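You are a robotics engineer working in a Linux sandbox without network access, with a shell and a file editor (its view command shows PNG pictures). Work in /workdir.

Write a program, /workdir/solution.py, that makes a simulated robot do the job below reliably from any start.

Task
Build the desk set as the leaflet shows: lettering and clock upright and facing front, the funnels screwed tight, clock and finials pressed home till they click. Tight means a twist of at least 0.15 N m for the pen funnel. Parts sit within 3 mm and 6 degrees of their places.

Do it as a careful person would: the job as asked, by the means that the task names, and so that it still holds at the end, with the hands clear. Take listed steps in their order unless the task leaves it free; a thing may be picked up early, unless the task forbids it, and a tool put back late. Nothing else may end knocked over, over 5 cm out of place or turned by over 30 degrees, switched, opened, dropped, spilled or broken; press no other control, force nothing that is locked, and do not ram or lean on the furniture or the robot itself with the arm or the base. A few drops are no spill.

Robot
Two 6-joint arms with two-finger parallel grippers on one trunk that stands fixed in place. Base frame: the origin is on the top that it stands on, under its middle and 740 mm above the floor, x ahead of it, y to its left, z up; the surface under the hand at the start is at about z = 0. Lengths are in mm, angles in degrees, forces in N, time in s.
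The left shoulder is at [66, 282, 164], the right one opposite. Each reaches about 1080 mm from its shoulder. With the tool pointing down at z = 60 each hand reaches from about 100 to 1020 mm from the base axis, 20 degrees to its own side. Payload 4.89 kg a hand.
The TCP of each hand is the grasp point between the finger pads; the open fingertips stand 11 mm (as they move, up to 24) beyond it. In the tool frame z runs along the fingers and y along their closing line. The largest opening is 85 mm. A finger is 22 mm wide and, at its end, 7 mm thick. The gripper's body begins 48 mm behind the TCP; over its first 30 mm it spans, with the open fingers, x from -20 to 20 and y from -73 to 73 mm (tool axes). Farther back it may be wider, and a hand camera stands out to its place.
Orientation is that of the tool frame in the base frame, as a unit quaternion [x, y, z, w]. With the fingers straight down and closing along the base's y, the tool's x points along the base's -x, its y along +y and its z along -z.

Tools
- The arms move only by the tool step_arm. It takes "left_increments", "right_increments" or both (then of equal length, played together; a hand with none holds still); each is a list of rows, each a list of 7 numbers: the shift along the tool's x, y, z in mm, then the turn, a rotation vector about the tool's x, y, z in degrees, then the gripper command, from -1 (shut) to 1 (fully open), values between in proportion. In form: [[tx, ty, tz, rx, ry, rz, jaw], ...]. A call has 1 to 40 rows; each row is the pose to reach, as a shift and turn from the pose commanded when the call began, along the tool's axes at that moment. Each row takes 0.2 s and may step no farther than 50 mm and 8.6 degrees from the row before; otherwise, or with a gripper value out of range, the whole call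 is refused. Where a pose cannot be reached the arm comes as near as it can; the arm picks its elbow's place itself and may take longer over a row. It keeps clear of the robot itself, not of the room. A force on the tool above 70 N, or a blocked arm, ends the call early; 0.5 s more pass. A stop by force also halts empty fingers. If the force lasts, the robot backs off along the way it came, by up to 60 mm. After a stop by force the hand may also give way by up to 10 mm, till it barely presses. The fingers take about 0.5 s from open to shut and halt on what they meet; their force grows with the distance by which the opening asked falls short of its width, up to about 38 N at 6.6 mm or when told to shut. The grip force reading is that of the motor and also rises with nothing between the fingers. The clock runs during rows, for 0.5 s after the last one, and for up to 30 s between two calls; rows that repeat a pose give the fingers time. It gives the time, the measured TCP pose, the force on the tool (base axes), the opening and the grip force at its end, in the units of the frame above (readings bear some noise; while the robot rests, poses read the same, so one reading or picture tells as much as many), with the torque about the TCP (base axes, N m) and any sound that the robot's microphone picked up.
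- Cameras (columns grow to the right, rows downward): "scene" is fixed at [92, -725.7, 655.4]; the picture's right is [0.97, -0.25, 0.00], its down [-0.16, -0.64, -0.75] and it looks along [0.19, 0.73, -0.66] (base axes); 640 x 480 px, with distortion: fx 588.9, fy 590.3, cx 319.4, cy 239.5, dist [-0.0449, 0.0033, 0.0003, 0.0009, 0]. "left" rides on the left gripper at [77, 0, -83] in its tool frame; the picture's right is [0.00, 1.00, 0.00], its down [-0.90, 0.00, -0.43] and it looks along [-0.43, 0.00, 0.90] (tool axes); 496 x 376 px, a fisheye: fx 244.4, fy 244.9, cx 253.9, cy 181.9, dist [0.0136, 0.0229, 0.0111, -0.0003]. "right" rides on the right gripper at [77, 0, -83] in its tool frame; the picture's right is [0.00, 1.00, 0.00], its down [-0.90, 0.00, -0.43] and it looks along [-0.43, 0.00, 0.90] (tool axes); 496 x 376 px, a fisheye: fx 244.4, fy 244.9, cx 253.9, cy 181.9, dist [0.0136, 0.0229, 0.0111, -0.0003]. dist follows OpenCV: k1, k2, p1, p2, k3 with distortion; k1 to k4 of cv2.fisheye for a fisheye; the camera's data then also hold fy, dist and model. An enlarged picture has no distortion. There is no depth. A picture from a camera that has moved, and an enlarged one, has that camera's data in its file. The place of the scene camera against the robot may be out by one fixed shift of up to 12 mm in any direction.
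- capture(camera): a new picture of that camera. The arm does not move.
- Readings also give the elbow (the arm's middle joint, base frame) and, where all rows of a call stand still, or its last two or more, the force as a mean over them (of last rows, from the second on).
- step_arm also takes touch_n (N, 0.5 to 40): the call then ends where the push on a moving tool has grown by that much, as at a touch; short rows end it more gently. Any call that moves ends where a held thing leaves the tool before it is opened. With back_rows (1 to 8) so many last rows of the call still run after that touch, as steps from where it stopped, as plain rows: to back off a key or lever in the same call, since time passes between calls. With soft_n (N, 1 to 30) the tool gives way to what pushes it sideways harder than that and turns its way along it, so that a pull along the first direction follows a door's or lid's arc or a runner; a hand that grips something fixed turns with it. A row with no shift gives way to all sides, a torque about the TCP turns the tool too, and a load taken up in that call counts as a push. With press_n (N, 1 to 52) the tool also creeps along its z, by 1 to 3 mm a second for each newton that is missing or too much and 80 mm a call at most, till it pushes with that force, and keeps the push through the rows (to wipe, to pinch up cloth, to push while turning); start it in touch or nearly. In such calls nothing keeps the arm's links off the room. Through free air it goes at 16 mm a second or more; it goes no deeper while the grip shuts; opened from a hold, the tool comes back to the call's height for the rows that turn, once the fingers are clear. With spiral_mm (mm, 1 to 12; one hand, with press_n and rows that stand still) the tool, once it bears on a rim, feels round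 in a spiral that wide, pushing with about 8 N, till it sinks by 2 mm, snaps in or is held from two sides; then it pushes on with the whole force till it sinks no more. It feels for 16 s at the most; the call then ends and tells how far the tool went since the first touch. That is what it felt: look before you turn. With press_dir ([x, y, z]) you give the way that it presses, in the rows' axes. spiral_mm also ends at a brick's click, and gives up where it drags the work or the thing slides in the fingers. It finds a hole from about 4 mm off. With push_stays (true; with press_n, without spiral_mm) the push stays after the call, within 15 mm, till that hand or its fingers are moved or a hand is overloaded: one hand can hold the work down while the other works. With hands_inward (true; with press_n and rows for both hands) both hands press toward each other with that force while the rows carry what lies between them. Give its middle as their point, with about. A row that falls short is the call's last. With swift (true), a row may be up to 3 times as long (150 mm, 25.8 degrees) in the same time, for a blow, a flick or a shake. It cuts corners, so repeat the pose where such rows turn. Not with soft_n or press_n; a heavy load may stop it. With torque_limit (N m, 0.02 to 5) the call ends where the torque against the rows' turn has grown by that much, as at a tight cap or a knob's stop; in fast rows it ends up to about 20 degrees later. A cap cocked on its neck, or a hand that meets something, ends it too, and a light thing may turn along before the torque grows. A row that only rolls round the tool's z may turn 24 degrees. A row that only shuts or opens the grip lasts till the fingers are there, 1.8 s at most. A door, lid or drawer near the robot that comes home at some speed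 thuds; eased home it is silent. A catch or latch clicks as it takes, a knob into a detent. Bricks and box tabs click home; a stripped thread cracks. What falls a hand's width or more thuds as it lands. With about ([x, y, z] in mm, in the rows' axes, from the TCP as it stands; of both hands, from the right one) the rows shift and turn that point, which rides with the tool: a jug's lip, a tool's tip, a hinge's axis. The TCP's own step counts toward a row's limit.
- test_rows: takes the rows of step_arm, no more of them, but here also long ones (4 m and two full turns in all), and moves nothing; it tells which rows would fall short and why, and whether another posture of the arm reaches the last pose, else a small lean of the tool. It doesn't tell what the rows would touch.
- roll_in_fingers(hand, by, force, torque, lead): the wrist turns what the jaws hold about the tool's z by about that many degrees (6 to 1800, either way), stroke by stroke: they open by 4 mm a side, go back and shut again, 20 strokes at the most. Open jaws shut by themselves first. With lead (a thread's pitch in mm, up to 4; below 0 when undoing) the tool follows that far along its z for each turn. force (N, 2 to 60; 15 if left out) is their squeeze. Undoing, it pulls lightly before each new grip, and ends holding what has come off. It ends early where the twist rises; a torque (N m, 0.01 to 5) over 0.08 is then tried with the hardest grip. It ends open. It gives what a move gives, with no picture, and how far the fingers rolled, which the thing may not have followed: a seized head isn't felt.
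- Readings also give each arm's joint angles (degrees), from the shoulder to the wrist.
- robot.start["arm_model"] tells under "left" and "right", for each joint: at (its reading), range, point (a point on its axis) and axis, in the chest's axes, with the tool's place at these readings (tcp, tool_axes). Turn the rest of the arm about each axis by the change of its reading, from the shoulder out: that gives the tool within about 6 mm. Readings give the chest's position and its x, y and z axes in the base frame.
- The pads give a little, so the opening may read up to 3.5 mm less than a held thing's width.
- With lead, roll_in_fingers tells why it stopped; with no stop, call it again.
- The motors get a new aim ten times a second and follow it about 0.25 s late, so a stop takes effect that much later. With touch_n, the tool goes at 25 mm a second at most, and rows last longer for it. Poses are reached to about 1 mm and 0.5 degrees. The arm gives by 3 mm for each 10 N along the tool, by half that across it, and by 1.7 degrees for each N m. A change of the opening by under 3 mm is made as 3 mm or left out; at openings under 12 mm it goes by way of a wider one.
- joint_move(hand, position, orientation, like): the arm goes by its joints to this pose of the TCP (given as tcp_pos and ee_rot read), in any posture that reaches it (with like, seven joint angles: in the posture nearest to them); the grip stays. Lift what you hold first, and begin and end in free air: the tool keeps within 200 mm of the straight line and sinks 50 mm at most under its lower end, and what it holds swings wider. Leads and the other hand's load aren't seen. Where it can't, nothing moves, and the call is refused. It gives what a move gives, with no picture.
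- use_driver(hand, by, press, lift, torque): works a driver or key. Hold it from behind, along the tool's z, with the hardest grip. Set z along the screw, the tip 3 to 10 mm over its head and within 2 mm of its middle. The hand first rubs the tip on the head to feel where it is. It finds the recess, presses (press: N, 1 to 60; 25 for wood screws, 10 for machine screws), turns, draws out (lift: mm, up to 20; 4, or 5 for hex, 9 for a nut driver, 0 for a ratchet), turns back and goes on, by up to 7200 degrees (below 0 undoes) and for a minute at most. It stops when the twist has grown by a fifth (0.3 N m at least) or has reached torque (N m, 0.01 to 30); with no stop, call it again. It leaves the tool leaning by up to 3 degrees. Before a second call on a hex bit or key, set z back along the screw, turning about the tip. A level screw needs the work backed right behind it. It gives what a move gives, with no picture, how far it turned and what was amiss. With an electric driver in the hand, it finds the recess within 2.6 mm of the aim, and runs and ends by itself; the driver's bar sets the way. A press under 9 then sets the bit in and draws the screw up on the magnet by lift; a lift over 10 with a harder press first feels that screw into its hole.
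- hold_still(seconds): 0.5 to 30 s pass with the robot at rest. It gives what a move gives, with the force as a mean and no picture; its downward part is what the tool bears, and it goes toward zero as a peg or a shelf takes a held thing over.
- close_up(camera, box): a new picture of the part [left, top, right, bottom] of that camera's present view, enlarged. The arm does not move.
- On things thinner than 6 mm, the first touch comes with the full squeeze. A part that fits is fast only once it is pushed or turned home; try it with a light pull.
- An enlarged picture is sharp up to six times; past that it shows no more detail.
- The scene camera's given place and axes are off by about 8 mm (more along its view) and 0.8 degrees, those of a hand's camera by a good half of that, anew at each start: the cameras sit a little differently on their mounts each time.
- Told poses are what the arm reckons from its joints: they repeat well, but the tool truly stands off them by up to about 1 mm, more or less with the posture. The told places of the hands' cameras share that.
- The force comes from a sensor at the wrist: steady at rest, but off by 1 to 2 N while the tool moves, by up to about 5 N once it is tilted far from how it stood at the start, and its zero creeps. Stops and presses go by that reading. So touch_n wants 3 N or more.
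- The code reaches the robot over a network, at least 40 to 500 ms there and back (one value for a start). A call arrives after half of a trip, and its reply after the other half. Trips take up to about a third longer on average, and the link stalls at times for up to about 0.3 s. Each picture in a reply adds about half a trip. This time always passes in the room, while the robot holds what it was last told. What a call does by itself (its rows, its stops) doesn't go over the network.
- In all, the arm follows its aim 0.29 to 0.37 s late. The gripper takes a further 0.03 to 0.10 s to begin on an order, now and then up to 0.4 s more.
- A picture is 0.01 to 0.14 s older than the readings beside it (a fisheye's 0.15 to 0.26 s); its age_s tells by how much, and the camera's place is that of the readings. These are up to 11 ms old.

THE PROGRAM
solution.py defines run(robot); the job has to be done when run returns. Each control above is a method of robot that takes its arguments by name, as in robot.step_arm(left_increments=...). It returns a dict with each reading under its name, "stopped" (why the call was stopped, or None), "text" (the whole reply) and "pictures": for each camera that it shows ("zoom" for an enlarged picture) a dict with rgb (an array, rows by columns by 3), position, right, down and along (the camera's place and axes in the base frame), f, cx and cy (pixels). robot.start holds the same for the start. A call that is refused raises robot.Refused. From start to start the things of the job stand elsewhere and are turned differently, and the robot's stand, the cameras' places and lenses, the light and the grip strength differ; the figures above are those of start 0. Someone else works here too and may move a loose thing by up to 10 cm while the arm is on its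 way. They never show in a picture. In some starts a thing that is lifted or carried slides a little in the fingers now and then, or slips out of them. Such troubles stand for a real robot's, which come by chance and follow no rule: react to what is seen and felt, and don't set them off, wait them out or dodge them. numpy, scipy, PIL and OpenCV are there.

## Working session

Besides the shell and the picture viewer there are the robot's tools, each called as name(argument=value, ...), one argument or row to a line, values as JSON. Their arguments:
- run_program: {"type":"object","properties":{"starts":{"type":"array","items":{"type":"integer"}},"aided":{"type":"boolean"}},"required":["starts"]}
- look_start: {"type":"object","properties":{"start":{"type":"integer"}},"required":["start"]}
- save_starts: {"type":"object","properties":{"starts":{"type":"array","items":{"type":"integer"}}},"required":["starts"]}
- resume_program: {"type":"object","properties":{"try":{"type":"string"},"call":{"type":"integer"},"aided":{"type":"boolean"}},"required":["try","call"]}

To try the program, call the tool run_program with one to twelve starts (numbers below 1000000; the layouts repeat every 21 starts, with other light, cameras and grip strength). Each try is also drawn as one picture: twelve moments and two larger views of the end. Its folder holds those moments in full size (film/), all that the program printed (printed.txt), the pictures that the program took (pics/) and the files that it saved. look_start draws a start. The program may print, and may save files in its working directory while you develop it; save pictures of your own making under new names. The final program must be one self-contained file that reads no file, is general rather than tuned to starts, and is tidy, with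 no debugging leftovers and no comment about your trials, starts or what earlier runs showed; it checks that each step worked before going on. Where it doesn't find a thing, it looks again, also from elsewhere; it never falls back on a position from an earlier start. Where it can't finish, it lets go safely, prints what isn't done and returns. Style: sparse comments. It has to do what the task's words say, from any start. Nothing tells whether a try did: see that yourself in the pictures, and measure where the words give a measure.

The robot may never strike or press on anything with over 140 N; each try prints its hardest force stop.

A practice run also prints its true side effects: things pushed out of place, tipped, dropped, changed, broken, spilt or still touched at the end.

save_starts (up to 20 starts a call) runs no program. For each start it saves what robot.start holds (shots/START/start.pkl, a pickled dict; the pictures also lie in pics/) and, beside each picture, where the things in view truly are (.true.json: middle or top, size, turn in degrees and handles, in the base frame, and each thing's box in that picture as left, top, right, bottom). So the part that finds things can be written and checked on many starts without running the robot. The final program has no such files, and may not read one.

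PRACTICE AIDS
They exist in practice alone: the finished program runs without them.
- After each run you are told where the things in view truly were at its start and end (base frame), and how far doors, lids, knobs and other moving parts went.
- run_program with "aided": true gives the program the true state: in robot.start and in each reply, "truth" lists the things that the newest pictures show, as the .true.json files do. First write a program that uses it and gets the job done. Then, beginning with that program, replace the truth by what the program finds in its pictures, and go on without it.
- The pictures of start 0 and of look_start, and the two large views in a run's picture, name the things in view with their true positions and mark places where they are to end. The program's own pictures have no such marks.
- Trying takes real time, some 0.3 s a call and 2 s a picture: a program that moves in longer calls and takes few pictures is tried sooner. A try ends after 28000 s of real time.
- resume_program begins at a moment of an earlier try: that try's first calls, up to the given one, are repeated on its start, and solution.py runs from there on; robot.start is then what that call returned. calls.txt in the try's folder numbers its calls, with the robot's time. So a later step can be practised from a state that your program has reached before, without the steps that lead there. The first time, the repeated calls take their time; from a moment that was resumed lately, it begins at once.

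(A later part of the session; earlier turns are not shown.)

```bash
cd /workdir && cp solution.py bak/solution_067.py && sed -n 640,920p dev/p7_work.py
```

```text
        axis = pen.T[:3, 2]
        keep(view, 'pen lean', [pen])  # dbg
        log('  lean', np.degrees(axis[:2]), 'share %.2f' % share)  # dbg
        if share < 0.3 or angle_between(axis, Z) < 1.7:
            return
        toward = np.degrees(np.arctan2(axis[1], axis[0]))
        tools = np.array([top @ turn(Z, toward + a) @ DOWN @ shift(z=12 - tip(width)) for a in (90, -90)])
        # Short of going a little past the middle, the pen falls back.
        stroke = (1 - width / 2) * heading(toward)
        slack = cell.space(hand, [pen]).slack(shifted(tools, [0 * Z, stroke, 28 * Z]), width).min(1)
        if slack.max() < 0:
            return
        tool = min(tools[slack >= 0], key=lambda T: np.abs(hand.arm.joints(T) - hand.q).sum())
        cell.travel(hand, moved(tool, 28 * Z), width, [tool])
        if not hand.move(tool, step=5, touch_n=4):
            hand.play(line(hand.T, moved(tool, stroke), 1.5) + [moved(tool, stroke)] * 2, touch_n=4)
            log('  nudged', hand.reply['stopped'], (hand.T - moved(tool, stroke))[:3, 3] @ heading(toward), hand.width, hand.q[5].round())  # dbg
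            hand.move(tool, step=4)
        hand.move(moved(tool, 28 * Z), step=10)


def judge(cell, place, view):
    """What the view tells of the part in its place; where it shows the part, the part's pose is set."""
    thing, goal = place.thing, place.goal(cell.base)
    if thing.kind is SIGN and abs(unit(view.camera[:3, 3] - thing.middle) @ goal[:3, 1]) < 0.25:
        return UNCLEAR
    before, thing.T = thing.T, goal
    keep(view, f'{thing.kind.name} done', cell.things)  # dbg
    T, share = fit(thing, [view], (0.5, 0.5, 1.5, 1.5, 1.5, 2), cell.things, FINE)
    pivot = frame(thing.pivot)
    for lean in (0, 8, -8) if thing.kind in (CASE, CASED_CLOCK) else (0,):
        thing.T = goal @ pivot @ turn(X, lean) @ inv(pivot)
        far, far_share = fit(thing, [view], (1, 1, 5, 4, 4, 2), cell.things, WIDE[2:] + FINE)
        if far_share > max(share + 0.15, 0.55) and angle_between(far[:3, 2], goal[:3, 2]) < 18:
            T, share = far, far_share
    thing.T, off = goal, untwist(inv(goal @ pivot) @ T @ pivot)
    colour = cover(view, thing, goal, backdrop(view, thing, cell.things))
    log('  verify', thing.kind.name, off, 'share %.2f' % share, 'cover', colour and round(colour, 2))  # dbg
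    if share < 0.4:
        thing.T = before
        return GONE if colour is not None and colour < 0.2 else UNCLEAR
    thing.T = T
    degrees = {PEN: 8, CASED_CLOCK: 2.6}.get(thing.kind, 5)
    return HOME if np.linalg.norm(off[:3]) < 2.8 and np.linalg.norm(off[3:]) < degrees else ASKEW


def verify(cell, hand, place, view=None, free=True):
    """Looks at the part in its place, from more sides if need be; two looks must speak against it.

    A part that is gone is forgotten. One that sits askew counts as loose again if it is free to be lifted.
    """
    thing, looks = place.thing, [judge(cell, place, view)] if view else []
    for turned in 90, 20, 160:
        if HOME in looks:
            break
        try:
            vantage(cell, hand, thing.middle, cell.base.T @ turn(Z, turned) @ DOWN, 110, 70)
        except Trouble:
            continue
        view = snap(hand, extent(thing, 30))
        refit_base(cell, [view])
        looks.append(judge(cell, place, view))
    against = [look for look in looks if look in (ASKEW, GONE)]
    verdict = HOME if HOME in looks else min(against) if len(against) > 1 else UNCLEAR
    thing.fitted = verdict != GONE and not (verdict == ASKEW and free)
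    if not thing.fitted:
        place.thing = None
    elif verdict == ASKEW:
        print(f'The {thing.kind.name} looks askew, but can no longer be moved.')
    if verdict == GONE:
        cell.things.remove(thing)
    elif thing.fitted and verdict != HOME:
        thing.T = place.goal(cell.base)
    return verdict


def onlooker(cell):
    return min(cell.hands, key=lambda hand: (bool(hand.held), hand.arm.mirror[1] * cell.base.T[1, 3]))


def inspect(cell, steps):
    """Looks over the parts that were fitted; returns whether they all still are."""
    hand, fitted = onlooker(cell), [place for place in steps if place.thing]
    if fitted:
        vantage(cell, hand, apply(cell.base.T, (0, 0, 50)), cell.base.T @ turn(Z, 90) @ DOWN, 90, 190)
        view = snap(hand, np.vstack([extent(place.thing, 15) for place in fitted]))
        refit_base(cell, [view])
    for place in fitted:
        if all(host.thing for host in place.hosts):
            verify(cell, hand, place, view, free=place.kind in (CASE, CASED_CLOCK, PEN))
        else:
            cell.things.remove(place.thing)
            place.thing = None
    return all(place.thing for place in fitted)


def find_seated(cell, place):
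    """A part that is nowhere else to be seen may have slid into its place. If not made fast yet, it stays loose."""
    thing = place.thing = Thing(place.kind, place.goal(cell.base), place.sunk, cell.base)
    cell.things.append(thing)
    if verify(cell, onlooker(cell), place, free=place.kind is not CLOCK) in (GONE, UNCLEAR):
        place.thing, cell.things = None, [t for t in cell.things if t is not thing]
        raise Lost(f'no {place.kind.name} is to be seen')
    if place.kind in (FINIAL, FUNNEL):
        place.thing, thing.fitted = None, False


def unite(cell, steps):
    """Once the clock has clicked in, it and its case are one part."""
    case, clock = steps[0], steps.pop(1)
    cell.things.remove(clock.thing)
    case.kind = case.thing.kind = CASED_CLOCK
    verify(cell, onlooker(cell), case)


def fit_part(cell, move, thing, place):
    hand, kind = move.hand, thing.kind
    goal, way, views = bring(cell, move, thing, place)
    hand.sounds = ''
    try:
        if kind is SIGN:
            slot_sign(cell, hand, place, views)
        elif kind is CLOCK:
            press_clock(cell, hand, place, goal, way)
        else:
            {FINIAL: press_finial, FUNNEL: screw_funnel}.get(kind, slide_in)(hand, place, goal, way)
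    except Trouble:
        if CLICK not in hand.sounds or kind not in (CLOCK, FINIAL):
            if hand.move(moved(hand.T, -way * (place.standoff - short_of(hand, goal, way))), step=5, touch_n=9):
                let_go(hand, move.grip.width + kind.release)
                raise Lost(f'the {kind.name} is stuck')
            raise
    let_go(hand, move.grip.width + kind.release, max(RETREAT, between_fingers(kind, move.grip) * (kind is PEN) + 8))
    thing.sunk, thing.seat = place.sunk, cell.base
    if kind is FINIAL and CLICK not in hand.sounds:
        thing.T[2, 3] = place.goal(cell.base)[2, 3]
        press_ball(hand, apply(thing.T, FINIAL.high * Z))
    thing.fitted, place.thing = True, thing
    if kind is PEN:
        straighten_pen(cell, hand, place)
    verdict = verify(cell, hand, place, snap(hand, extent(thing, 10)), free=kind not in (CLOCK, FINIAL, FUNNEL))
    if not thing.fitted:
        raise (Lost if verdict == GONE else Trouble)(f'the {kind.name} is not in its place')
    for hand in cell.hands:
        hand.refused.clear()


# ---------------------------------------------------------------- the job

CARRIES, TROUBLES = 80, 25
TROUBLES = 8  # dbg


def choose(cell, place):
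    """Picks the handiest loose part for the place and looks at it; returns it, the move and the views."""
    (_, move), thing = min(((plan(cell, t, place), t) for t in cell.loose(place.kind)), key=lambda p: p[0][0])
    views = []
    if not move:
        cell.mirages.append(copy(thing))
    for _ in range(2):
        hand = move.hand if move else cell.hands[int(thing.middle[1] < 0)]
        if views and views[0].hand is hand:
            break
        cell.tried.append((hand, None))
        views = examine(cell, hand, thing, thing.T @ move.grip.tool if move else DOWN)
        cell.tried.pop()
        move = plan(cell, thing, place, prefer=hand)[1]
    while not move and cell.daring < 18:
        cell.daring += 6
        move = plan(cell, thing, place)[1]
    if not move:
        cell.daring = 0
        raise Lost(f'there is no way to take the {thing.kind.name}')
    log(place.kind.name, move.hand.name, 'tilt %.0f' % angle_between(-move.grip.tool[:3, 2], Z), 'to', 'place' if move.rest is None else move.rest[:3, 3])  # dbg
    return thing, move, views


def put_aside(cell, hand):
    """Lowers whatever the hand holds to a bare spot on the table and lets go."""
    thing = hand.held.thing
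    for spot in free_spots(cell, thing):
        R = frame(R=hand.T[:3, :3])
        low = moved(R, spot - Z * min(apply(R @ hand.held.pose, thing.kind.points)[:, 2].min(), -30))
        try:
            cell.travel(hand, moved(low, 50 * Z))
        except Trouble:
            continue
        hand.move(moved(low, -30 * Z), step=4, touch_n=4)
        let_go(hand, hand.width + 16, 50)
        break


def carry(cell, place):
    """One carry of a part, to its place or to where it can be taken better."""
    hand = next((hand for hand in cell.hands if hand.held), None)
    if hand:
        thing = hand.held.thing
        thing.T = hand.T @ hand.held.pose
        move = None if hand.held.unsure or thing.kind is not place.kind else plan(cell, thing, place)[1]
        if not move:
            put_aside(cell, hand)
            raise Lost(f'the {thing.kind.name} had to be put down')
    else:
        thing, move, views = choose(cell, place)
        take(cell, move, thing, views)
    mark(cell, STEPS, 'held ' + thing.kind.name)  # dbg
    if STOP == thing.kind.name: raise SystemExit  # dbg
    if move.rest is None:
        move.hand.held.attempts += 1
        fit_part(cell, move, thing, place)
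        cell.tried.clear()
    else:
        lay_down(cell, move, thing)
        del cell.tried[len(cell.tried) - (hand is None):]
    cell.daring = 0


def dropped(cell):
    """Forgets loads that are gone; returns whether there was one."""
    gone = False
    for hand in cell.hands:
        load, hand.held = hand.held, None
        if load and hand.jaws(0) < EMPTY:
            load.thing.holder, gone = None, True
        else:
            hand.held = load
    return gone


def build(cell, steps):
    """Works through the steps, looking round afresh whenever something is amiss; returns whether all is done."""
    unsure, troubles = True, 0
    if RESUME: unsure = False  # dbg
    for _ in range(CARRIES):
        try:
            if unsure:
                survey(cell, steps)
                if make_room(cell):
                    continue
            unsure = False
            if steps[1].kind is CLOCK and steps[1].thing:
                unite(cell, steps)
                unsure = not steps[0].thing
                continue
            place = next((place for place in steps if not place.thing), None)
            if SKIP: place = next((place for place in steps if not place.thing and place.kind.name not in SKIP), None) or exit()  # dbg
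            if not place:
                if inspect(cell, steps):
                    return True
                raise Lost('a part is no longer in its place')
            mark(cell, steps, place.kind.name)  # dbg
            (carry if cell.loose(place.kind) else find_seated)(cell, place)
        except (Trouble, cell.robot.Refused) as trouble:
            print(f'Trying again: {trouble}.')
            troubles += 1
            unsure = dropped(cell) or unsure or isinstance(trouble, Lost)
            if troubles > TROUBLES:
                break
    return False


def run(robot):
    robot = Counted(robot)  # dbg
    cell, steps = Cell(robot), places()
    globals()["STEPS"] = steps  # dbg
    if RESUME: more = restore(cell, steps)  # dbg
    if RESUME and 'experiment' in globals(): return experiment(cell, steps, more)  # dbg
    for hand in cell.hands:
        if RESUME: break  # dbg
        hand.move(moved(hand.T, Z * max(0, 340 - hand.T[2, 3])))
    done = build(cell, steps)
    for hand in cell.hands:
        try:
            if hand.held:
                put_aside(cell, hand)
            if hand.T[2, 3] < 260:
                cell.park(hand, PARKS)
        except Trouble as trouble:
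            print(f'The {hand.name} hand could not withdraw: {trouble}.')
    left = [place.kind.name for place in steps if not place.thing] or ['the last check']
    print('The desk set is built.' if done else f'Not done: {", ".join(left)}.')
```

```bash
cd /workdir && cat dev/p6_plan.py
```

```text
# ---------------------------------------------------------------- choosing hands and grips

class Place:
    """Where a part belongs on the base, on which earlier parts it rests, and how deep it goes in along its way."""

    def __init__(self, kind, pose, depth, hosts=(), way=-Z, sunk=TOP):
        self.kind, self.pose, self.depth, self.hosts, self.way, self.sunk = kind, pose, depth, hosts, way, sunk
        self.standoff = depth + (STANDOFF if way[2] else 8)
        self.thing = None

    def goal(self, base):
        """The part's pose as its hosts stand now."""
        if len(self.hosts) == 2:
            a, b = (apply(host.thing.T, (5, 0, 52)) for host in self.hosts)
            return upright((a + b) / 2 - self.depth * Z, np.degrees(np.arctan2(*(b - a)[1::-1])))
        if self.hosts:
            host = self.hosts[0]
            mouth = apply(inv(host.pose), self.pose[:3, 3] - self.depth * self.way)
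            if self.kind.round and self.way[2]:
                return moved(base.T @ self.pose, apply(host.thing.T, mouth) - apply(base.T @ host.pose, mouth))
            return host.thing.T @ inv(host.pose) @ self.pose
        return base.T @ self.pose


def places():
    """The leaflet's steps, in their order."""
    case = Place(CASE, shift(*CASE_AT, TOP - 10), 10)
    clock = Place(CLOCK, case.pose @ CLOCK_IN_CASE, 7.5, [case], Y)
    pillars = [Place(PILLAR, upright((*at, TOP - 12), 180 * (at[0] > 0)), 12) for at in PILLARS_AT]
    sign = Place(SIGN, shift(0, PILLARS_AT[0][1], TOP + 4), 36, pillars)
    finials = [Place(FINIAL, pillar.pose @ shift(z=52), 6, [pillar]) for pillar in pillars]
    rosettes = [Place(ROSETTE, shift(*at, TOP), STUD_TOP - TOP) for at in STUDS_AT]
    funnels = [Place(FUNNEL, shift(*at, TOP + 9), STUD_TOP - TOP - 9) for at in STUDS_AT]
    pens = [Place(PEN, funnel.pose @ shift(z=15), 45, [funnel], sunk=TOP + 69) for funnel in funnels]
    return [case, clock, *pillars, sign, *finials, *rosettes, *funnels, *pens]


class Load:
    def __init__(self, thing, pose, width, point):
        self.thing, self.pose, self.width, self.point = thing, pose, width, point
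        self.down, self.unsure, self.attempts = -(thing.T @ inv(pose))[2, :3], False, 0

    def grip(self):
        grip = Grip(self.point, self.width, 0, 0)
        grip.tool = inv(self.pose)
        return grip

    def fit_for_use(self):
        """Whether the part may be fitted as it is held: pressing and screwing want the fingers along its axis."""
        kind = self.thing.kind
        slant = angle_between(self.pose[:3, 2], -Z)
        if kind is SIGN:
            return self.thing.oriented and slant < 25
        return self.attempts < 2 and slant < {FUNNEL: 4, FINIAL: 25}.get(kind, 180)

    def beads(self):
        beads = carried(self.pose, self.thing.kind.beads)
        return np.vstack([beads, beads + (0, 0, 25, 0)]) if self.unsure else beads


class Move:
    """One carry: to the part's place (spun about its own axis), or else to a resting pose, let go with a lean."""

    def __init__(self, hand, grip, spare, spin=np.eye(4), rest=None, lean=None):
        self.hand, self.grip, self.spare, self.spin, self.rest, self.lean = hand, grip, spare, spin, rest, lean


RELEASE, STANDOFF, APPROACH, RETREAT = 9, 30, 55, 25
TOPPLES = [(30, 2), (50, 2), (62, 3), (68, 4), (70, 8)]


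def shifted(poses, offsets):
    """Each pose with each of the offsets added to its position."""
    poses = np.repeat(poses[:, None], len(offsets), 1)
    poses[..., :3, 3] += offsets
    return poses


def effort(space, tools, width, spare, out, back=RETREAT, loose=False):
    """How awkward it is to take or leave a part at each tool pose; infinite where it can't be done.

    The part goes in or out by the shift out. A loose one may also come back the way the hand went.
    """
    cost = np.full(len(tools), np.inf)
    some = np.flatnonzero(np.min([space.slack(tools, width + more) for more in range(spare, -1, -17)], 0) > 0)
    if len(some):
        backs = space.slack(tools[some, None] @ np.array([shift(z=-d) for d in (10, back / 2, back)]),
                            min(width + spare, OPEN))
        lifts = space.slack(shifted(tools[some], np.outer((0, 0.5, 1), out)), width)
        q = space.arm.joints(tools[some])
        limit = np.minimum(q - JOINT_RANGE[:, 0], JOINT_RANGE[:, 1] - q).min(1)
        strain = np.maximum(0, 14 - backs[:, -1]) + np.maximum(0, 20 - limit) / 2
        cost[some] = np.where(backs.min(1) > 0, strain + np.where(lifts.min(1) > 0, 0, 8 if loose else np.inf), np.inf)
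    return cost


def way_out(thing):
    """The lift that frees a part from where it stands."""
    if thing.sunk > thing.T[2, 3]:
        return thing.T[:3, 2] * (thing.sunk - thing.T[2, 3] + STANDOFF)
    return Z * (STANDOFF + 10)


def takes(space, thing, grips):
    """The grips by which a hand can take the thing, as (cost, grip, spare opening)."""
    best, tools = {}, {g: thing.T @ g.lean @ g.tool for g in grips}
    for width, spare in sorted({(g.width, spare) for g in grips for spare in g.spares}, reverse=True):
        some = [g for g in grips if g.width == width and spare in g.spares and g not in best and tools[g][2, 2] < -0.3]
        if some:
            costs = effort(space, np.array([tools[g] for g in some]), width, spare, way_out(thing),
                           APPROACH, not thing.seat)
            best.update({g: (cost + g.cost + 6 * (spare < g.spares[0]), g, spare)
                         for cost, g in zip(costs, some) if cost < np.inf})
    return list(best.values())


def fittings(space, place, base, grips):
    """For each grip with which a hand can fit the part: the costs and the spins about the part's axis."""
    goal, out = place.goal(base), -base.T[:3, :3] @ place.way * place.standoff
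    spins = np.array([turn(Z, a) for a in ANY_ROLL] if place.kind.round and place.way[2] else [np.eye(4)])
    found, alike = {}, {}
    for grip in grips:
        roll = turn(Z, yaw_of(grip.tool @ turn(Z, 90))) if len(spins) > 1 else np.eye(4)
        key = np.round(inv(roll) @ grip.tool, 2).tobytes().replace(np.float64(-0.0).tobytes(), np.float64(0).tobytes())
        if key not in alike:
            alike[key] = effort(space, goal @ spins @ inv(roll) @ grip.tool, grip.width, place.kind.release, out)
        if alike[key].min() < np.inf:
            found[grip] = alike[key] + 2 * (place.kind is FUNNEL) * np.isinf(alike[key]).sum(), spins @ inv(roll)
    return found


def prop_poses():
    """Poses, in the case's frame, at which shut fingers touch its back, and how far from the clock's axis they do."""
    fingers, poses, misses = finger_beads(0), [], []
    leans = [(0, 0), *itertools.product(range(-90, 91, 30), (12, 25, 40, 55))]
    for (x, z), (side, tilt), roll in itertools.product(((0, 60), (0, 80), (13, 80), (-13, 80)),
                                                        leans, range(0, 360, 45)):
        T = shift(x, 0, z) @ turn(Z, side) @ turn(X, -tilt) @ DOWN @ turn(Z, roll) @ shift(z=3 - tip(0))
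        behind = carried(T, fingers)
        behind = behind[(np.abs(behind[:, 0]) < 29 + behind[:, 3]) & (behind[:, 2] < 89 + behind[:, 3])]
        x, y, z, radius = behind[np.argmin(behind[:, 1] - behind[:, 3])]
        if abs(x) < 22:
            poses.append(moved(T, Y * (11 + radius - y)))
            misses.append(np.hypot(2 * x, z - 60))
    return np.array(poses), np.array(misses)


def props(cell, hand, case, tools):
    """For each of the hand's poses at the clock, the other hand's behind the case, as (cost, pose), best first."""
    helper = cell.other(hand)
    poses, misses = prop_poses()
    poses, back = case.T @ poses, case.T[:3, 1]
    slack = cell.space(helper, [case]).slack(shifted(poses, np.outer((0, 3), back)), 0).min(1)
    poses, slack, misses = poses[slack > 0], slack[slack > 0], misses[slack > 0]
    q = helper.arm.joints(poses)
    limit = np.minimum(q - JOINT_RANGE[:, 0], JOINT_RANGE[:, 1] - q).min(1)
    strain = np.maximum(0, 12 - slack) + np.maximum(0, 20 - limit) / 2 + 5 * (1 + poses[:, :3, 2] @ back) + misses / 5
    found, arms = [], arm_beads(helper, q, 0)
    for tool in tools:
        gaps = gap_between(arms, arm_beads(hand, hand.arm.joints(tool), 45)) - ARM_GAP if len(poses) else slack
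        costs = strain + np.maximum(0, 10 - gaps) + 8 * np.maximum(0, 1 - gaps)
        found.append([(costs[k], poses[k]) for k in np.argsort(costs) if gaps[k] > -7])
    return found


def pressings(cell, hand, place, grips):
    """As fittings, for the clock: only the grips that leave the other hand room behind the case."""
    fits = fittings(cell.space(hand, cell.loose(CLOCK)), place, cell.base, grips)
    backings = props(cell, hand, place.hosts[0].thing, [place.goal(cell.base) @ grip.tool for grip in fits])
    return {grip: (costs + found[0][0], spins)
            for (grip, (costs, spins)), found in zip(fits.items(), backings) if found}


def roomy(cell, T, limit):
    """Whether, with the base at this pose, the two hands could press the clock in with no more than so much strain."""
    trial, (case, clock, *_) = copy(cell), places()
    trial.base, case.thing = Thing(BASE, T), Thing(CASE, T @ case.pose)
    trial.things = [trial.base, case.thing] + [t for t in cell.things if t.kind not in (BASE, CASE)]
    return any(costs.min() + grip.cost < limit for hand in cell.hands
               for grip, (costs, _) in pressings(trial, hand, clock, CLOCK.grips).items())


def drags(cell):
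    """Small clear moves of the base to where there is room for the clock, as (hand, tool poses in the case's socket).

    Parted fingers are stiff only across the socket, so they turn the base or shift it that way.
    """
    base = cell.base
    blocks = cell.body() + [b for t in cell.things if base not in (t, t.seat) for b in t.blocks()]
    options = itertools.product((0, 13, -13, 23, -23, 50, -50), (0, 20, -20, 40, -40))
    for angle, way in sorted(options, key=lambda o: abs(o[0]) ** 1.2 + abs(o[1]))[1:]:
        goal = base.T @ shift(y=way) @ turn(Z, angle)
        path = np.array([base.T] + line(base.T, goal @ turn(Z, 4 * np.sign(angle)), 4, 2))
        beads = carried(path, BASE.beads)
        gaps, rear = block_gap(blocks, beads), beads[..., 0].min(1)
        if gaps.min() < min(gaps[0] - 1, 10) or rear.min() < min(rear[0], PLAN[0, 0, 0] + 20):
            continue
        holds = [(hand, path @ grip.tool) for hand in cell.hands for grip in SOCKET_GRIPS]
        costs = [effort(cell.space(hand, [base]), tools, SOCKET_WIDTH, 0, 40 * Z).max() for hand, tools in holds]
        if min(costs) < np.inf and roomy(cell, goal, 22):
            yield holds[int(np.argmin(costs))]


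def free_spots(cell, thing):
    """Bare places on the table, the roomiest near the thing first."""
    spots = np.array([(x, y, 20.0, 0) for x in range(130, 520, 26) for y in range(-420, 421, 26)])
    blocks = cell.body(110) + [b for t in cell.things if t is not thing for b in t.blocks()]
    room = block_gap(blocks, spots[:, None], 90.0) - thing.kind.radius / 2
    order = np.argsort(0.12 * np.linalg.norm(spots[:, :2] - thing.middle[:2], axis=1) - room)
    chosen = []
    for spot in spots[order][room[order] > 22, :3] * [1, 1, 0]:
        if all(np.linalg.norm(spot - other) > 45 for other in chosen):
            chosen.append(spot)
    return chosen[:14]


def ledges(cell):
    """Places at the rack's edges where the sign can lie so far out that a finger gets under it."""
    spots = [((0, -96), 180)] + [((side * 51, y), -90 * side) for side in (1, -1) for y in (-57, -20, 20)]
    return [t.T @ upright((*at, RACK_TOP), yaw) for t in cell.things if t.kind is RACK for at, yaw in spots]


def laying(kind, rest, grip):
    """The lean from a resting pose with which this grip can leave the part, or None. A disc may topple flat."""
    leans = [np.eye(4)]
    if kind in (CLOCK, ROSETTE) and rest[2, 2] > 0.999:
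        side = unit(grip.tool[:3, 2] * [-1, -1, 0])
        for angle, drop in TOPPLES:
            cos, sin, _ = heading(angle)
            leans.append(moved(kind.resting(cos * Z + sin * side), drop * Z - kind.high[0] * (1 - cos) * side))
    for lean in leans:
        tool = rest @ lean @ grip.tool
        palm, fingers = (block_gap([TABLE], carried(tool, spheres)) for spheres in (PALM, finger_beads(grip.width)))
        if tool[2, 2] < -0.3 and palm > 6.5 and fingers > 0.45:
            return lean
    return None


def plan(cell, thing, place, prefer=None):
    """The next carry that brings the thing to its place or nearer to that, with its cost; None if there is none."""
    kind = thing.kind
    spaces = {hand: cell.space(hand, [thing]) for hand in cell.hands}
    present = [thing.holder.held.grip()] if thing.holder else []
    usual = PRY_FACE_UP if kind is SIGN and thing.T[2, 2] < 0.9 else kind.grips
    grips = usual + [grip for grip in present if thing.holder.held.fit_for_use()]
    fits = {hand: pressings(cell, hand, place, grips) if kind is CLOCK else fittings(space, place, cell.base, grips)
            for hand, space in spaces.items()}

    def swing(hand, A, B):
        return np.linalg.norm((hand.arm.joints(A) - hand.arm.joints(B)) * LEVERS, axis=-1) / 150

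    def dislike(hand, grip):
        return sum(4 + 11 * (g is grip) for h, g in cell.tried if h is hand) + 12 * (prefer not in (None, hand))

    def ways_to_hold(hand, part, grips):
        if part.holder:
            return [(0, grip, RELEASE) for grip in present if grip in grips and hand is part.holder]
        return takes(spaces[hand], part, [grip for grip in grips if grip not in present])

    def direct(part):
        moves = []
        for hand in cell.hands:
            for cost, grip, spare in ways_to_hold(hand, part, list(fits[hand])):
                costs, spins = fits[hand][grip]
                goals = place.goal(cell.base) @ spins @ grip.tool
                costs = costs + np.nan_to_num(swing(hand, part.T @ grip.tool, goals))
                cost += (dislike(hand, grip) * (part is thing)
                         + np.linalg.norm(part.middle - hand.arm.foot * hand.arm.mirror) / 200)
                moves.append((cost + costs.min(), Move(hand, grip, spare, spins[costs.argmin()])))
        return min(moves, key=lambda m: m[0], default=(np.inf, None))

    def turnable(part, grips):
        return min([cost for hand in cell.hands for cost, _, _ in takes(spaces[hand], part, grips)], default=np.inf)

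    def onto(ledge):
        """The carries of the sign to a ledge. One that lies face down is taken there to be turned over."""
        for rest, after in ((ledge @ FACE_UP, 25 + direct(Thing(kind, ledge @ FACE_UP))[0]),
                            (ledge @ FACE_DOWN, 150 + turnable(Thing(kind, ledge @ FACE_DOWN), PRY_FACE_DOWN))):
            after += 15 * sum(np.allclose(rest, old) for old in thing.laid)
            for hand, cost, grip, spare in holds:
                lean = tipped(FACE_UP, 5.5) if grip in PRY_FACE_UP + PRY_FACE_DOWN else np.eye(4)
                tool = rest @ lean @ grip.tool
                if tool[2, 2] < -0.3 and after < np.inf:
                    cost += effort(spaces[hand], tool[None], grip.width, grip.spares[-1], STANDOFF * Z)[0]
                    yield cost + dislike(hand, grip) + after, Move(hand, grip, spare, rest=rest, lean=lean)

    best = straight = direct(thing)
    if best[0] < (np.inf if present else 45):
        return best
    holds = [(hand, *take) for hand in cell.hands
             for take in ways_to_hold(hand, thing, kind.turning + usual + present)]
    if kind is SIGN:
        return min([best] + [way for ledge in ledges(cell) for way in onto(ledge)], key=lambda way: way[0])
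    ready = next((rest for rest in kind.rests if rest[2, 2] > 0.999), kind.rests[0])
    righting = [grip for grip in kind.turning + usual if laying(kind, np.eye(4), grip) is not None]
    for rest, last in [(ready, True)] + [(rest, False) for rest in kind.rests if rest[2, 2] < 0.1][:1]:
        lays = [(cost + dislike(hand, grip) + 30 * (1 - lean[2, 2]), hand, grip, spare, lean)
                for hand, cost, grip, spare in holds if (lean := laying(kind, rest, grip)) is not None]
        for spot in free_spots(cell, thing):
            poses, ways = np.array([upright(spot, yaw) @ rest for yaw in range(0, 360, 20)]), []
            for cost, hand, grip, spare, lean in sorted(lays, key=lambda lay: lay[0])[:6]:
                tools = poses @ lean @ grip.tool
                costs = effort(spaces[hand], tools, grip.width, RELEASE, STANDOFF * Z)
                costs += cost + np.nan_to_num(swing(hand, thing.T @ grip.tool, tools))
                ways += [(c, k, Move(hand, grip, spare, rest=poses[k], lean=lean))
                         for k, c in enumerate(costs) if c < np.inf]
            after = {}
            for cost, k, move in sorted(ways, key=lambda w: w[0]):
                fresh = k not in after and not any(np.allclose(poses[k], old) for old in thing.laid)
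                if fresh and len(after) < (2 if kind.round and kind is not CLOCK and last else 9):
                    part = Thing(kind, poses[k])
                    after[k] = 25 + direct(part)[0] if last else 75 + turnable(part, righting)
                    best = min(best, (cost + after[k], move), key=lambda b: b[0])
            if best[0] < (60 if last else 110) and best is not straight:
                break
        if best[1]:
            break
    return best
```

```bash
cd /workdir && cat dev/p5_space.py && sed -n 1,260p dev/p7_work.py
```

```text
# ---------------------------------------------------------------- keeping clear

PARKS = [np.array([a, -38, 100, 62, 90, 0], float) for a in (-20, 20, 60, 95, -60)]
BODY_GAP, FOREARM_GAP, TRUNK_GAP, ARM_GAP = 25.0, 32.0, 13.0, 28.0
LEVERS = np.array([9, 9, 7, 5, 4.5, 1.8])
TRAVEL_GAP = 15.0
UNSEEN = [block((-300, -900, 0), (430, 900, 160)), block((430, -900, 0), (900, 900, 270))]


def arm_beads(hand, q, width=OPEN):
    gripper = np.vstack([PALM, finger_beads(width)[::6]])
    return np.concatenate([hand.arm.links(q), carried(hand.arm.pose(q), gripper)], -2)


class Space:
    """Judges stacks of poses of one hand against the room, the trunk and both arms."""

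    def __init__(self, cell, hand, blocks, others):
        self.arm, self.refused, self.blocks, self.others = hand.arm, hand.refused, blocks, others
        self.body, self.daring = cell.body(), cell.daring

    def gaps(self, q, T, width, load):
        links, palm, near = self.arm.links(q), carried(T, PALM), finger_beads(width)
        near = carried(T, near if load is None else np.vstack([near, load]))
        room = np.minimum(block_gap(self.blocks + self.body, near) - 0.4,
                          block_gap(self.blocks, np.concatenate([palm, (links + BULK)[:, 15:]], 1)) - 6)
        gripper = np.concatenate([palm, near[:, near[0, :, 3] > 5][:, ::2]], 1)
        moving = np.concatenate([gripper, links[:, 6:]], 1)
        own = [block_gap(TRUNK, moving) - TRUNK_GAP, outreach(q) - 67,
               gap_between(np.concatenate([gripper, links[:, WRIST]], 1), links[:, UPPER]) - BODY_GAP,
               gap_between(np.concatenate([gripper, links[:, -3:]], 1), links[:, FORE]) - FOREARM_GAP,
               np.max([gap_between(moving, other) for other in self.others], 0) - ARM_GAP]
        shunned = [np.linalg.norm((q - posture) * LEVERS, axis=1) - 20 for posture in self.refused]
        return room, np.min([np.min(own, 0) + self.daring, *shunned], 0)

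    def slack(self, poses, width, load=None):
        """The spare distance at each pose; below zero a pose is not to be used."""
        T = np.reshape(poses, (-1, 4, 4))
        q = self.arm.joints(T)
        least = np.full(len(T), -99.0)
        reached = np.flatnonzero(~np.isnan(q[:, 0]))
        for k in range(0, len(reached), 200):
            some = reached[k:k + 200]
            least[some] = np.minimum(*self.gaps(q[some], T[some], width, load))
        return least.reshape(np.shape(poses)[:-2])

    def swing(self, qa, qb, step):
        return np.linspace(qa, qb, int(np.linalg.norm((qb - qa) * LEVERS) / step) + 2)

    def route(self, start, goal, width, load=None):
        """A clear way from start to goal as a list of poses, or None. A long one rises first; it slows near things."""
        ends = np.array([start, goal])
        q_ends = np.array([self.arm.joints(start, anyhow=True), self.arm.joints(goal)])
        if np.isnan(q_ends).any():
            return None
        room_ends, own_ends = self.gaps(q_ends, ends, width, load)

        def clear(q, widening):
            away = np.linalg.norm((q[:, None] - q_ends) * LEVERS, axis=2)
            some = (away.min(1) < 200) | (np.arange(len(q)) % 3 == (len(q) - 1) % 3)
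            room, own = self.gaps(q[some], self.arm.pose(q[some]), width, load)
            wanted = np.minimum(np.minimum(room_ends, 3) - 1 + widening * away[some], TRAVEL_GAP).min(1)
            return np.all(room >= wanted) and np.all(own >= np.minimum(own_ends - 2 + 0.03 * away[some], 0).min(1))

        def joined(qa, qb):
            return clear(self.swing(qa, qb, 8), 0.08)

        def raised(end, height):
            rise = height - ends[end, 2, 3]
            q = q_ends[end, None]
            if rise > 0:
                q = np.vstack([q, self.arm.joints(np.array(line(ends[end], moved(ends[end], rise * Z), 7)))])
            return list(q[::4]) + [q[-1]] if np.isfinite(q).all() and clear(q, 0.03) else None

        span = np.linalg.norm((q_ends[0] - q_ends[1]) * LEVERS)
        stops = None
        heights = ((0, 150, 210, 270, 340) if span < 330 else
                   (210, 270, 150, 340, 0) if load is None else (110, 160, 210, 270, 340, 0))
        for height in heights:
            out, back = raised(0, height), raised(1, height)
            if out and back and joined(out[-1], back[-1]):
                stops = out + back[::-1]
                break
        if stops is None:
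            out, back = (next(filter(None, (raised(end, h) for h in (270, 210, 150))), [q_ends[end]]) for end in (0, 1))
            middle = search(out[-1], back[-1], joined)
            if middle is None:
                return None
            stops = out + middle + back[::-1]
        fine = np.concatenate([self.swing(a, b, 8) for a, b in zip(stops, stops[1:])])
        poses, way = self.arm.pose(fine), [start]
        strides = minimum_filter1d(np.clip(2.2 * self.gaps(fine, poses, width, load)[0], 12, 46), 9)
        for here, ahead, stride in zip(poses, poses[1:], strides):
            if len(line(way[-1], ahead, stride)) > 1:
                way.append(here)
        return way[1:] + [goal]


def search(qa, qb, joined):
    """Stops between two postures, found by growing a tree from each; None if the trees don't meet."""
    draw = np.random.default_rng(0)
    trees = [[qa]], [[qb]]

    def nearest(tree, q):
        return min(tree, key=lambda branch: np.linalg.norm((branch[-1] - q) * LEVERS))

    for k in range(500):
        aim = qa + (qb - qa) * draw.random() + draw.normal(0, [25, 22, 25, 30, 18, 50]) + [0, -5, -12, -15, 0, 0]
        aim = np.clip(aim, JOINT_RANGE[:, 0] + 3, JOINT_RANGE[:, 1] - 3)
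        branch = nearest(trees[k % 2], aim)
        way = aim - branch[-1]
        q = branch[-1] + way * min(1, draw.uniform(60, 400) / np.linalg.norm(way * LEVERS))
        if not joined(branch[-1], q):
            continue
        trees[k % 2].append(branch + [q])
        other = nearest(trees[1 - k % 2], q)
        if joined(q, other[-1]):
            path = (branch + [q] + other[::-1])[::1 - 2 * (k % 2)]
            stops = [path.pop(0)]
            while path:
                skip = next(i for i in range(len(path) - 1, -1, -1) if i == 0 or joined(stops[-1], path[i]))
                stops, path = stops + [path[skip]], path[skip + 1:]
            return stops
    return None


class Cell:
    """Both hands and what is known to stand round them."""

    def __init__(self, robot):
        self.robot = robot
        self.hands = [Hand(robot, 'left'), Hand(robot, 'right')]
        self.base, self.things, self.fixed = None, [], UNSEEN
        self.tried, self.mirages, self.daring = [], [], 0

    def other(self, hand):
        return self.hands[hand is self.hands[0]]

    def body(self, radius=77):
        """The trunk and the feet of both arms."""
        return TRUNK + [rod(radius, 0, 235, *(hand.arm.foot * hand.arm.mirror)[:2]) for hand in self.hands]

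    def loose(self, kind):
        return [thing for thing in self.things if thing.kind is kind and not thing.fitted]

    def space(self, hand, without=(), as_it_is=False):
        """Unless it is taken as it is, the idle arm may be in whichever parking pose suits."""
        skip = list(without) + [h.held.thing for h in self.hands if h.held]
        blocks = [TABLE, WALL] + self.fixed + [b for t in self.things if t not in skip for b in t.blocks()]
        idle = self.other(hand)
        others = ([arm_beads(idle, idle.q, idle.width)] if as_it_is
                  else [arm_beads(idle, q) for q in PARKS[::2] + PARKS[3:4]])
        return Space(self, hand, blocks, others)

    def drive(self, hand, goal, width=None):
        """Takes the hand to the goal while the other one stays; False if no way is found.

        It first rises, if need be, to where the fingers have room to go to their new width.
        """
        space, width = self.space(hand, as_it_is=True), hand.asked if width is None else width
        if width != hand.asked:
            sweep = np.vstack([finger_beads(w) for w in np.linspace(hand.asked, width, 5)])
            lifts = (moved(hand.T, height * Z) for height in (0, 25, 50, 90, 140))
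            roomy = next((T for T in lifts if block_gap(space.blocks, carried(T, sweep)) > 8), None)
            if roomy is None or roomy[2, 3] > hand.T[2, 3] and not self.drive(hand, roomy):
                return False
        way = space.route(hand.T, goal, *((hand.held.width, hand.held.beads()) if hand.held else (width,)))
        why = way and hand.play([hand.T] * (width != hand.asked) + way, width)
        if why:
            raise Trouble(f'the {hand.name} hand was stopped on its way: {why}')
        return bool(way)

    def park(self, hand, postures):
        return any(self.drive(hand, hand.arm.pose(q)) for q in postures)

    def travel(self, hand, goal, width=None, then=()):
        """Takes the hand to the goal, first parking the other arm clear of it and of the poses that follow."""
        idle = self.other(hand)
        postures = hand.arm.joints(np.array([goal, *then]))
        if np.isnan(postures).any():
            raise Trouble('a pose is out of reach')
        mine = arm_beads(hand, postures).reshape(-1, 4)

        def room(q):
            return min(gap_between(mine, arm_beads(idle, q)), 70)

        if idle.T[2, 3] > 400 and room(idle.q) >= min(50, max(map(room, PARKS)) - 3) and self.drive(hand, goal, width):
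            return
        for again in (False, True):
            for q in sorted(PARKS, key=room, reverse=True)[:3]:
                if room(q) > ARM_GAP - 3 and self.drive(idle, idle.arm.pose(q)) and self.drive(hand, goal, width):
                    return
            if not again:
                self.park(hand, PARKS[:2])
        raise Trouble(f'no clear way for the {hand.name} hand')


# ---------------------------------------------------------------- looking round

SURVEY = [((440, 260, 340), 0), ((330, 40, 340), 0), ((190, 150, 340), 10)]
WIDER_SURVEY = [((480, 440, 380), 0), ((470, 60, 380), -10), ((300, 300, 360), 15), ((210, 40, 380), 25)]
TILES = [(20, 15, 220, 215), (153, 15, 353, 215), (285, 15, 485, 215)]
FINE = (3, 2, 1.2, 0.8, 0.6)


def extent(thing, margin, T=None):
    return apply(thing.T if T is None else T, cuboid(thing.kind.low - margin, thing.kind.high + margin))


def tour(cell, stops):
    views = []
    for hand, side in zip(cell.hands, (1, -1)):
        taken = []
        for (x, y, z), tilt in stops:
            try:
                cell.travel(hand, shift(x, side * y, z) @ turn(Y, tilt) @ DOWN, None if hand.held else OPEN)
            except Trouble:
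                continue
            taken += [snap(hand, box=box) for box in TILES]
        if hand.white is None and taken:
            hand.white = table_colour(taken)
        views += taken
        for v in taken: keep(v, 'survey')  # dbg
    return views


def vantage(cell, hand, point, tool, aside, rise=60):
    """Takes the hand, turned as near to this tool pose as it can be, to see the point from so far aside."""
    options = np.array(list(itertools.product((0, 35, 80, 130), (0, 25, -25, 55, -55, 90, -90, 135, -135, 180),
                                              (0, 20, -20))))
    poses = np.array([frame(point) @ turn(Z, yaw) @ frame(R=tool[:3, :3]) @ turn(Y, lean)
                      @ shift(aside - 77, 0, -rise - more) for more, yaw, lean in options])
    width, load = (hand.held.width, hand.held.beads()) if hand.held else (OPEN, None)
    slack = cell.space(hand).slack(poses, width, load)
    eyes = carried(poses, np.r_[hand.lens[:3, 3], 0][None])
    sight = block_gap(cell.body(66), eyes + np.linspace(0, 0.9, 8)[:, None] * (np.r_[point, 0] - eyes))
    order = np.argsort(np.abs(options) @ (1, 1, 6) + 6 * np.maximum(0, 14 - slack) + 15 * np.maximum(0, 22 - sight))
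    why = Lost(f'the {hand.name} hand finds no place to look from')
    for pose in poses[order][slack[order] > 6][:3]:
        try:
            return cell.travel(hand, pose, None if hand.held else OPEN)
        except Trouble as trouble:
            why = trouble
    raise why


def calibrate_lenses(cell):
    middle, area = apply(cell.base.T, (0, 0, TOP)), plate(0, 2, TOP, 64, 50)
    for hand in cell.hands:
        facing = np.degrees(np.arctan2(*(middle - hand.arm.foot * hand.arm.mirror)[1::-1]))
        views, space = [], cell.space(hand)
        shots = [(-130, 0, 0), (-45, 0, 60), (45, 0, -60), (130, 0, 0), (0, 20, 0), (0, -15, 0),
                 (-85, 0, 0), (85, 0, 0), (0, 0, 0), (-40, -20, 0), (40, -20, 0), (180, 0, 0), (180, 20, 0)]
        for yaw, tilt, side in shots:
            R = turn(Z, facing + yaw) @ turn(Y, tilt) @ DOWN
            ray = apply(R, (-0.15, side / 250, 1))
            pose = moved(R, middle + ray * 260 / ray[2] - apply(R, LENS[:3, 3]))
            if len(views) < 6 and space.slack(pose, OPEN) > 0:
                try:
                    cell.travel(hand, pose, OPEN)
                except Trouble:
                    continue
                views.append(snap(hand, apply(cell.base.T, area)))
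        cell.base.T = calibrate(hand, cell.base, views)
        hand.calibrated = True
        log('lens', hand.name, len(views), untwist(inv(LENS) @ hand.lens), cell.base.T[:3, 3], yaw_of(cell.base.T))  # dbg


def move_base(cell, T):
    for thing in cell.things:
        if thing.seat is cell.base:
            thing.T = T @ inv(cell.base.T) @ thing.T
    cell.base.T = T


def survey(cell, steps):
    """Finds the base, the stands and every part that is neither fitted nor held."""
    views = []
    for stops in SURVEY, WIDER_SURVEY:
        views += tour(cell, stops)
        T = find_base(views, cell.base)
        if T is None:
            continue
        cell.base = cell.base or Thing(BASE, T)
        move_base(cell, T)
        if not all(hand.calibrated for hand in cell.hands):
            cell.things = [cell.base]
            calibrate_lenses(cell)
        if stops is SURVEY:
            inspect(cell, steps)
        held = [hand.held.thing for hand in cell.hands if hand.held]
        seated = [t for t in cell.things if t.seat is cell.base and t.sunk > 0 and t not in cell.mirages]
        things = [cell.base, *held, *seated]
        wanted = without([place.kind for place in steps], things)
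        for thing in find_stands(views, cell.things):
            if thing.kind.fixture or thing.kind in wanted and doubts(thing, cell.mirages) < 2:
                things.append(thing)
                wanted = without(wanted, [thing])
        leaflet = find_leaflet(views, cell.base) or next((t for t in cell.things if t.kind is LEAFLET), None)
        things += [leaflet] if leaflet else []
        signs = find_sign(views, things, cell.mirages) if SIGN in wanted else []
        things, wanted = things + signs, without(wanted, signs)
        parts = find_parts(wanted, views, things, cell.mirages)
        cell.things, cell.fixed = things + parts, [] if leaflet else UNSEEN[1:]
        orient_board(cell.things)
        log('found', [(t.kind.name, *t.middle.round().astype(int).tolist()) for t in cell.things if not t.fitted], 'missing', [k.name for k in without(wanted, parts)])  # dbg
        if leaflet and not without(wanted, parts):
            return
    if not cell.base:
        raise Lost('the base is nowhere to be seen')


def without(kinds, things):
    """The kinds, less one for each of the things."""
    return list((Counter(kinds) - Counter(thing.kind for thing in things)).elements())


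def leeway(thing, settled):
    if thing.sunk > thing.T[2, 3]:
        lean = 3 if thing.kind is PEN else 0.7
        return 2, 2, 0.4, lean, lean, 2
    return (2, 2, 0.4, 0.2, 0.2, 4) if settled else (3, 3, 2, 6, 6, 10)


def identify(thing, views, things):
    """Turns a part of symmetrical outline so that its marks match the views; returns whether that is certain."""
    kind = thing.kind
    if kind is CLOCK:
        def red(T):
            return max(sampled(v.mask(RED), v, T, [[(0, 13, 17), (-1, 15.5, 17), (1, 15.5, 17)]]).mean() for v in views)

        thing.T = max((thing.T @ turn(Z, a) for a in range(0, 360, 3)), key=red)
        return red(thing.T) > 120
    if len(kind.twins) < 2:
        return True
    poses = [fit(Thing(kind, thing.T, thing.sunk), [v], (1, 1, 0.1, 0.1, 0.1, 1), things, FINE)[0] for v in views]
    twins = [twin for twin in kind.twins if thing.sunk < 0 or twin[2, 2] > 0]
    scores = [sum(mark_seen(kind, T @ twin, v) for T, v in zip(poses, views)) for twin in twins]
    scores[0] += 1.2 * thing.oriented
    log('  marks', np.round(scores, 2))  # dbg
    thing.T = thing.T @ twins[int(np.argmax(scores))]
    second, best = sorted(scores)[-2:]
    return best - second > 1.0


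def examine(cell, hand, thing, tool):
    """Looks closely at a loose part and corrects its pose; returns the views."""
    kind, others = thing.kind, [t for t in cell.things if t is not thing]
    top = np.r_[thing.middle[:2], extent(thing, 0)[:, 2].max()]
    yaw = yaw_of(thing.T) + 90 if kind is SIGN else np.degrees(np.arctan2(-tool[0, 1], tool[1, 1]))
    views = []

    def look(turned, aside):
        vantage(cell, hand, top, turn(Z, yaw + turned) @ DOWN, aside)
        views.append(snap(hand, extent(thing, 12)))
        keep(views[-1], f'{kind.name}', [thing])  # dbg

    def worth(guess):
        guess.T, share = fit(guess, views, np.array(leeway(guess, False)) * (2, 2, 1, 1, 1, 1), others, (7, 5) + FINE)
        level = thing.sunk < 0 or abs(guess.T[2, 3] - thing.T[2, 3]) < 2.5
        return level * share * (1 if kind is SIGN else min(1, 0.3 + agreement(guess, views))), guess

    look(0, 0)
    look(0, 77)
    guesses = [worth(Thing(kind, thing.T, thing.sunk))]
    if thing.sunk < 0 and (guesses[0][0] < 0.7 or kind is not CASE and abs(thing.T[2, 2]) < 0.95):
        found = sorted(candidates(kind, views, others), key=lambda c: -c[0])[:3]
        guesses += [worth(guess) for _, guess in found if np.linalg.norm(guess.middle - thing.middle) < 25]
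    score, guess = max(guesses, key=lambda g: g[0])
    log('  examined', kind.name, hand.name, [round(g[0], 2) for g in guesses], guess.middle - thing.middle)  # dbg
    if score < 0.4:
        cell.mirages.append(thing)
        raise Lost(f'the {kind.name} is not where it was')
    thing.T, thing.oriented = guess.T, thing.oriented and guess is guesses[0][1]
    for turned in (180, 90, 270, None):
        thing.oriented = identify(thing, views, others)
        if thing.oriented or turned is None or kind in (PILLAR, CASE, CLOCK, SIGN) and thing.T[2, 2] < 0.5:
            break
        look(turned, 100)
    thing.settled = thing.sunk < 0 and settle(thing, others)
    thing.T = fit(thing, views, leeway(thing, thing.settled), others, FINE)[0]
    log('  at', thing.middle, 'axis', thing.T[:3, 2], 'yaw %.1f' % yaw_of(thing.T), thing.settled)  # dbg
    return views


# ---------------------------------------------------------------- taking and putting

CLICK, PITCH, TIGHT = 'snap', 1.0, 0.25
HOME, ASKEW, GONE, UNCLEAR = range(4)


def short_of(hand, goal, way):
    return (goal[:3, 3] - hand.T[:3, 3]) @ way


def feel(hand, goal, touch=6.0, pace=2.0, fast=0.0):
    """Goes straight to the goal, the first mm faster, and stops at a touch; returns how much of the way is left."""
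    way = goal[:3, 3] - hand.T[:3, 3]
    fast = np.clip(fast, 0, np.linalg.norm(way) - pace)
    middle = moved(goal, unit(way) * fast - way)
    hand.play((line(hand.T, middle, 5.0, 2) if fast > 0 else []) + line(middle, goal, pace, 2), touch_n=touch)
    log('  feel', (hand.reply['stopped'] or '')[:18], 'left %.2f' % short_of(hand, goal, unit(way)), 'off', untwist(inv(goal) @ hand.T), 'F', hand.read('force'), hand.sounds)  # dbg
    return short_of(hand, goal, unit(way))


def let_go(hand, width, back=RETREAT):
    if hand.held:
        thing = hand.held.thing
        thing.T, thing.holder, hand.held = hand.T @ hand.held.pose, None, None
    hand.jaws(min(width, OPEN))
    hand.move(hand.T @ shift(z=-back), step=15)


def between_fingers(kind, grip):
    """How far the part reaches into the gripper, from the fingertips."""
    points = apply(inv(grip.tool), np.vstack([kind.points, kind.beads[:, :3]]))
    return tip(grip.width) - min(points[np.abs(points[:, 0]) < 13, 2], default=0)


def take(cell, move, thing, views):
    hand, grip, kind = move.hand, move.grip, thing.kind
    inside = between_fingers(kind, grip)
    back = max(inside + 15, 40)
    cell.tried.append((hand, grip))
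    goal = thing.T @ grip.lean @ grip.tool
    cell.travel(hand, goal @ shift(z=-back), grip.width + move.spare, [goal])
    views = views + [snap(hand, extent(thing, 6))]
    keep(views[-1], f'{kind.name} pre', [thing])  # dbg
    if fit(thing, views[-1:], leeway(thing, thing.settled), cell.things, FINE)[1] < (0.2 if kind is SIGN else 0.35):
        raise Lost(f'the {kind.name} has moved')
    before = thing.T  # dbg
    thing.T = fit(thing, views, leeway(thing, thing.settled), cell.things, FINE)[0]
    log('  pre-grasp', untwist(inv(before) @ thing.T))  # dbg
    goal, lift = thing.T @ grip.lean @ grip.tool, way_out(thing)
    cramped = cell.space(hand, [thing]).slack(shifted(goal[None], np.outer((0.5, 1), lift)), grip.width).min() < 2
    outs = [lift] if thing.seat else [lift, 3 * Z - np.linalg.norm(lift) * goal[:3, 2]][int(cramped):]
    out = next((out for out in outs if hand.reaches(goal, moved(goal, out))), None)
    if out is None:
        raise Trouble(f'the {hand.name} arm can\'t take the {kind.name} that way')
    # The edges of the lying sign are so low that the fingertips have to brush the ground.
    goal = moved(goal, -1.3 * Z * (kind is SIGN and grip.width > 2))
    hand.move(goal @ shift(z=-inside - 4), step=15)
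    if feel(hand, goal, fast=inside - 2) > 1.5:
        hand.move(goal @ shift(z=-back), step=15)
        raise Trouble(f'a finger met something at the {kind.name}')
    if kind is SIGN and thing.sunk > 0:
        cell.mirages.append(copy(thing))
    width = hand.jaws(0)
    log('  width', width, hand.read('grasp_force'), 'F', hand.read('force'))  # dbg
    pose = squared(inv(hand.T) @ thing.T @ grip.lean, grip)
    closed = max(grip.width - 4.5, EMPTY) < width < grip.width + 2.5
    if not closed or hand.move(moved(hand.T, out), step=5, touch_n=9) or hand.width < EMPTY:
        log('  not taken', hand.reply['stopped'], hand.width)  # dbg
        let_go(hand, grip.width + move.spare, back)
        raise (Lost if kind is SIGN else Trouble)(f'the {kind.name} did not come with the fingers')
```

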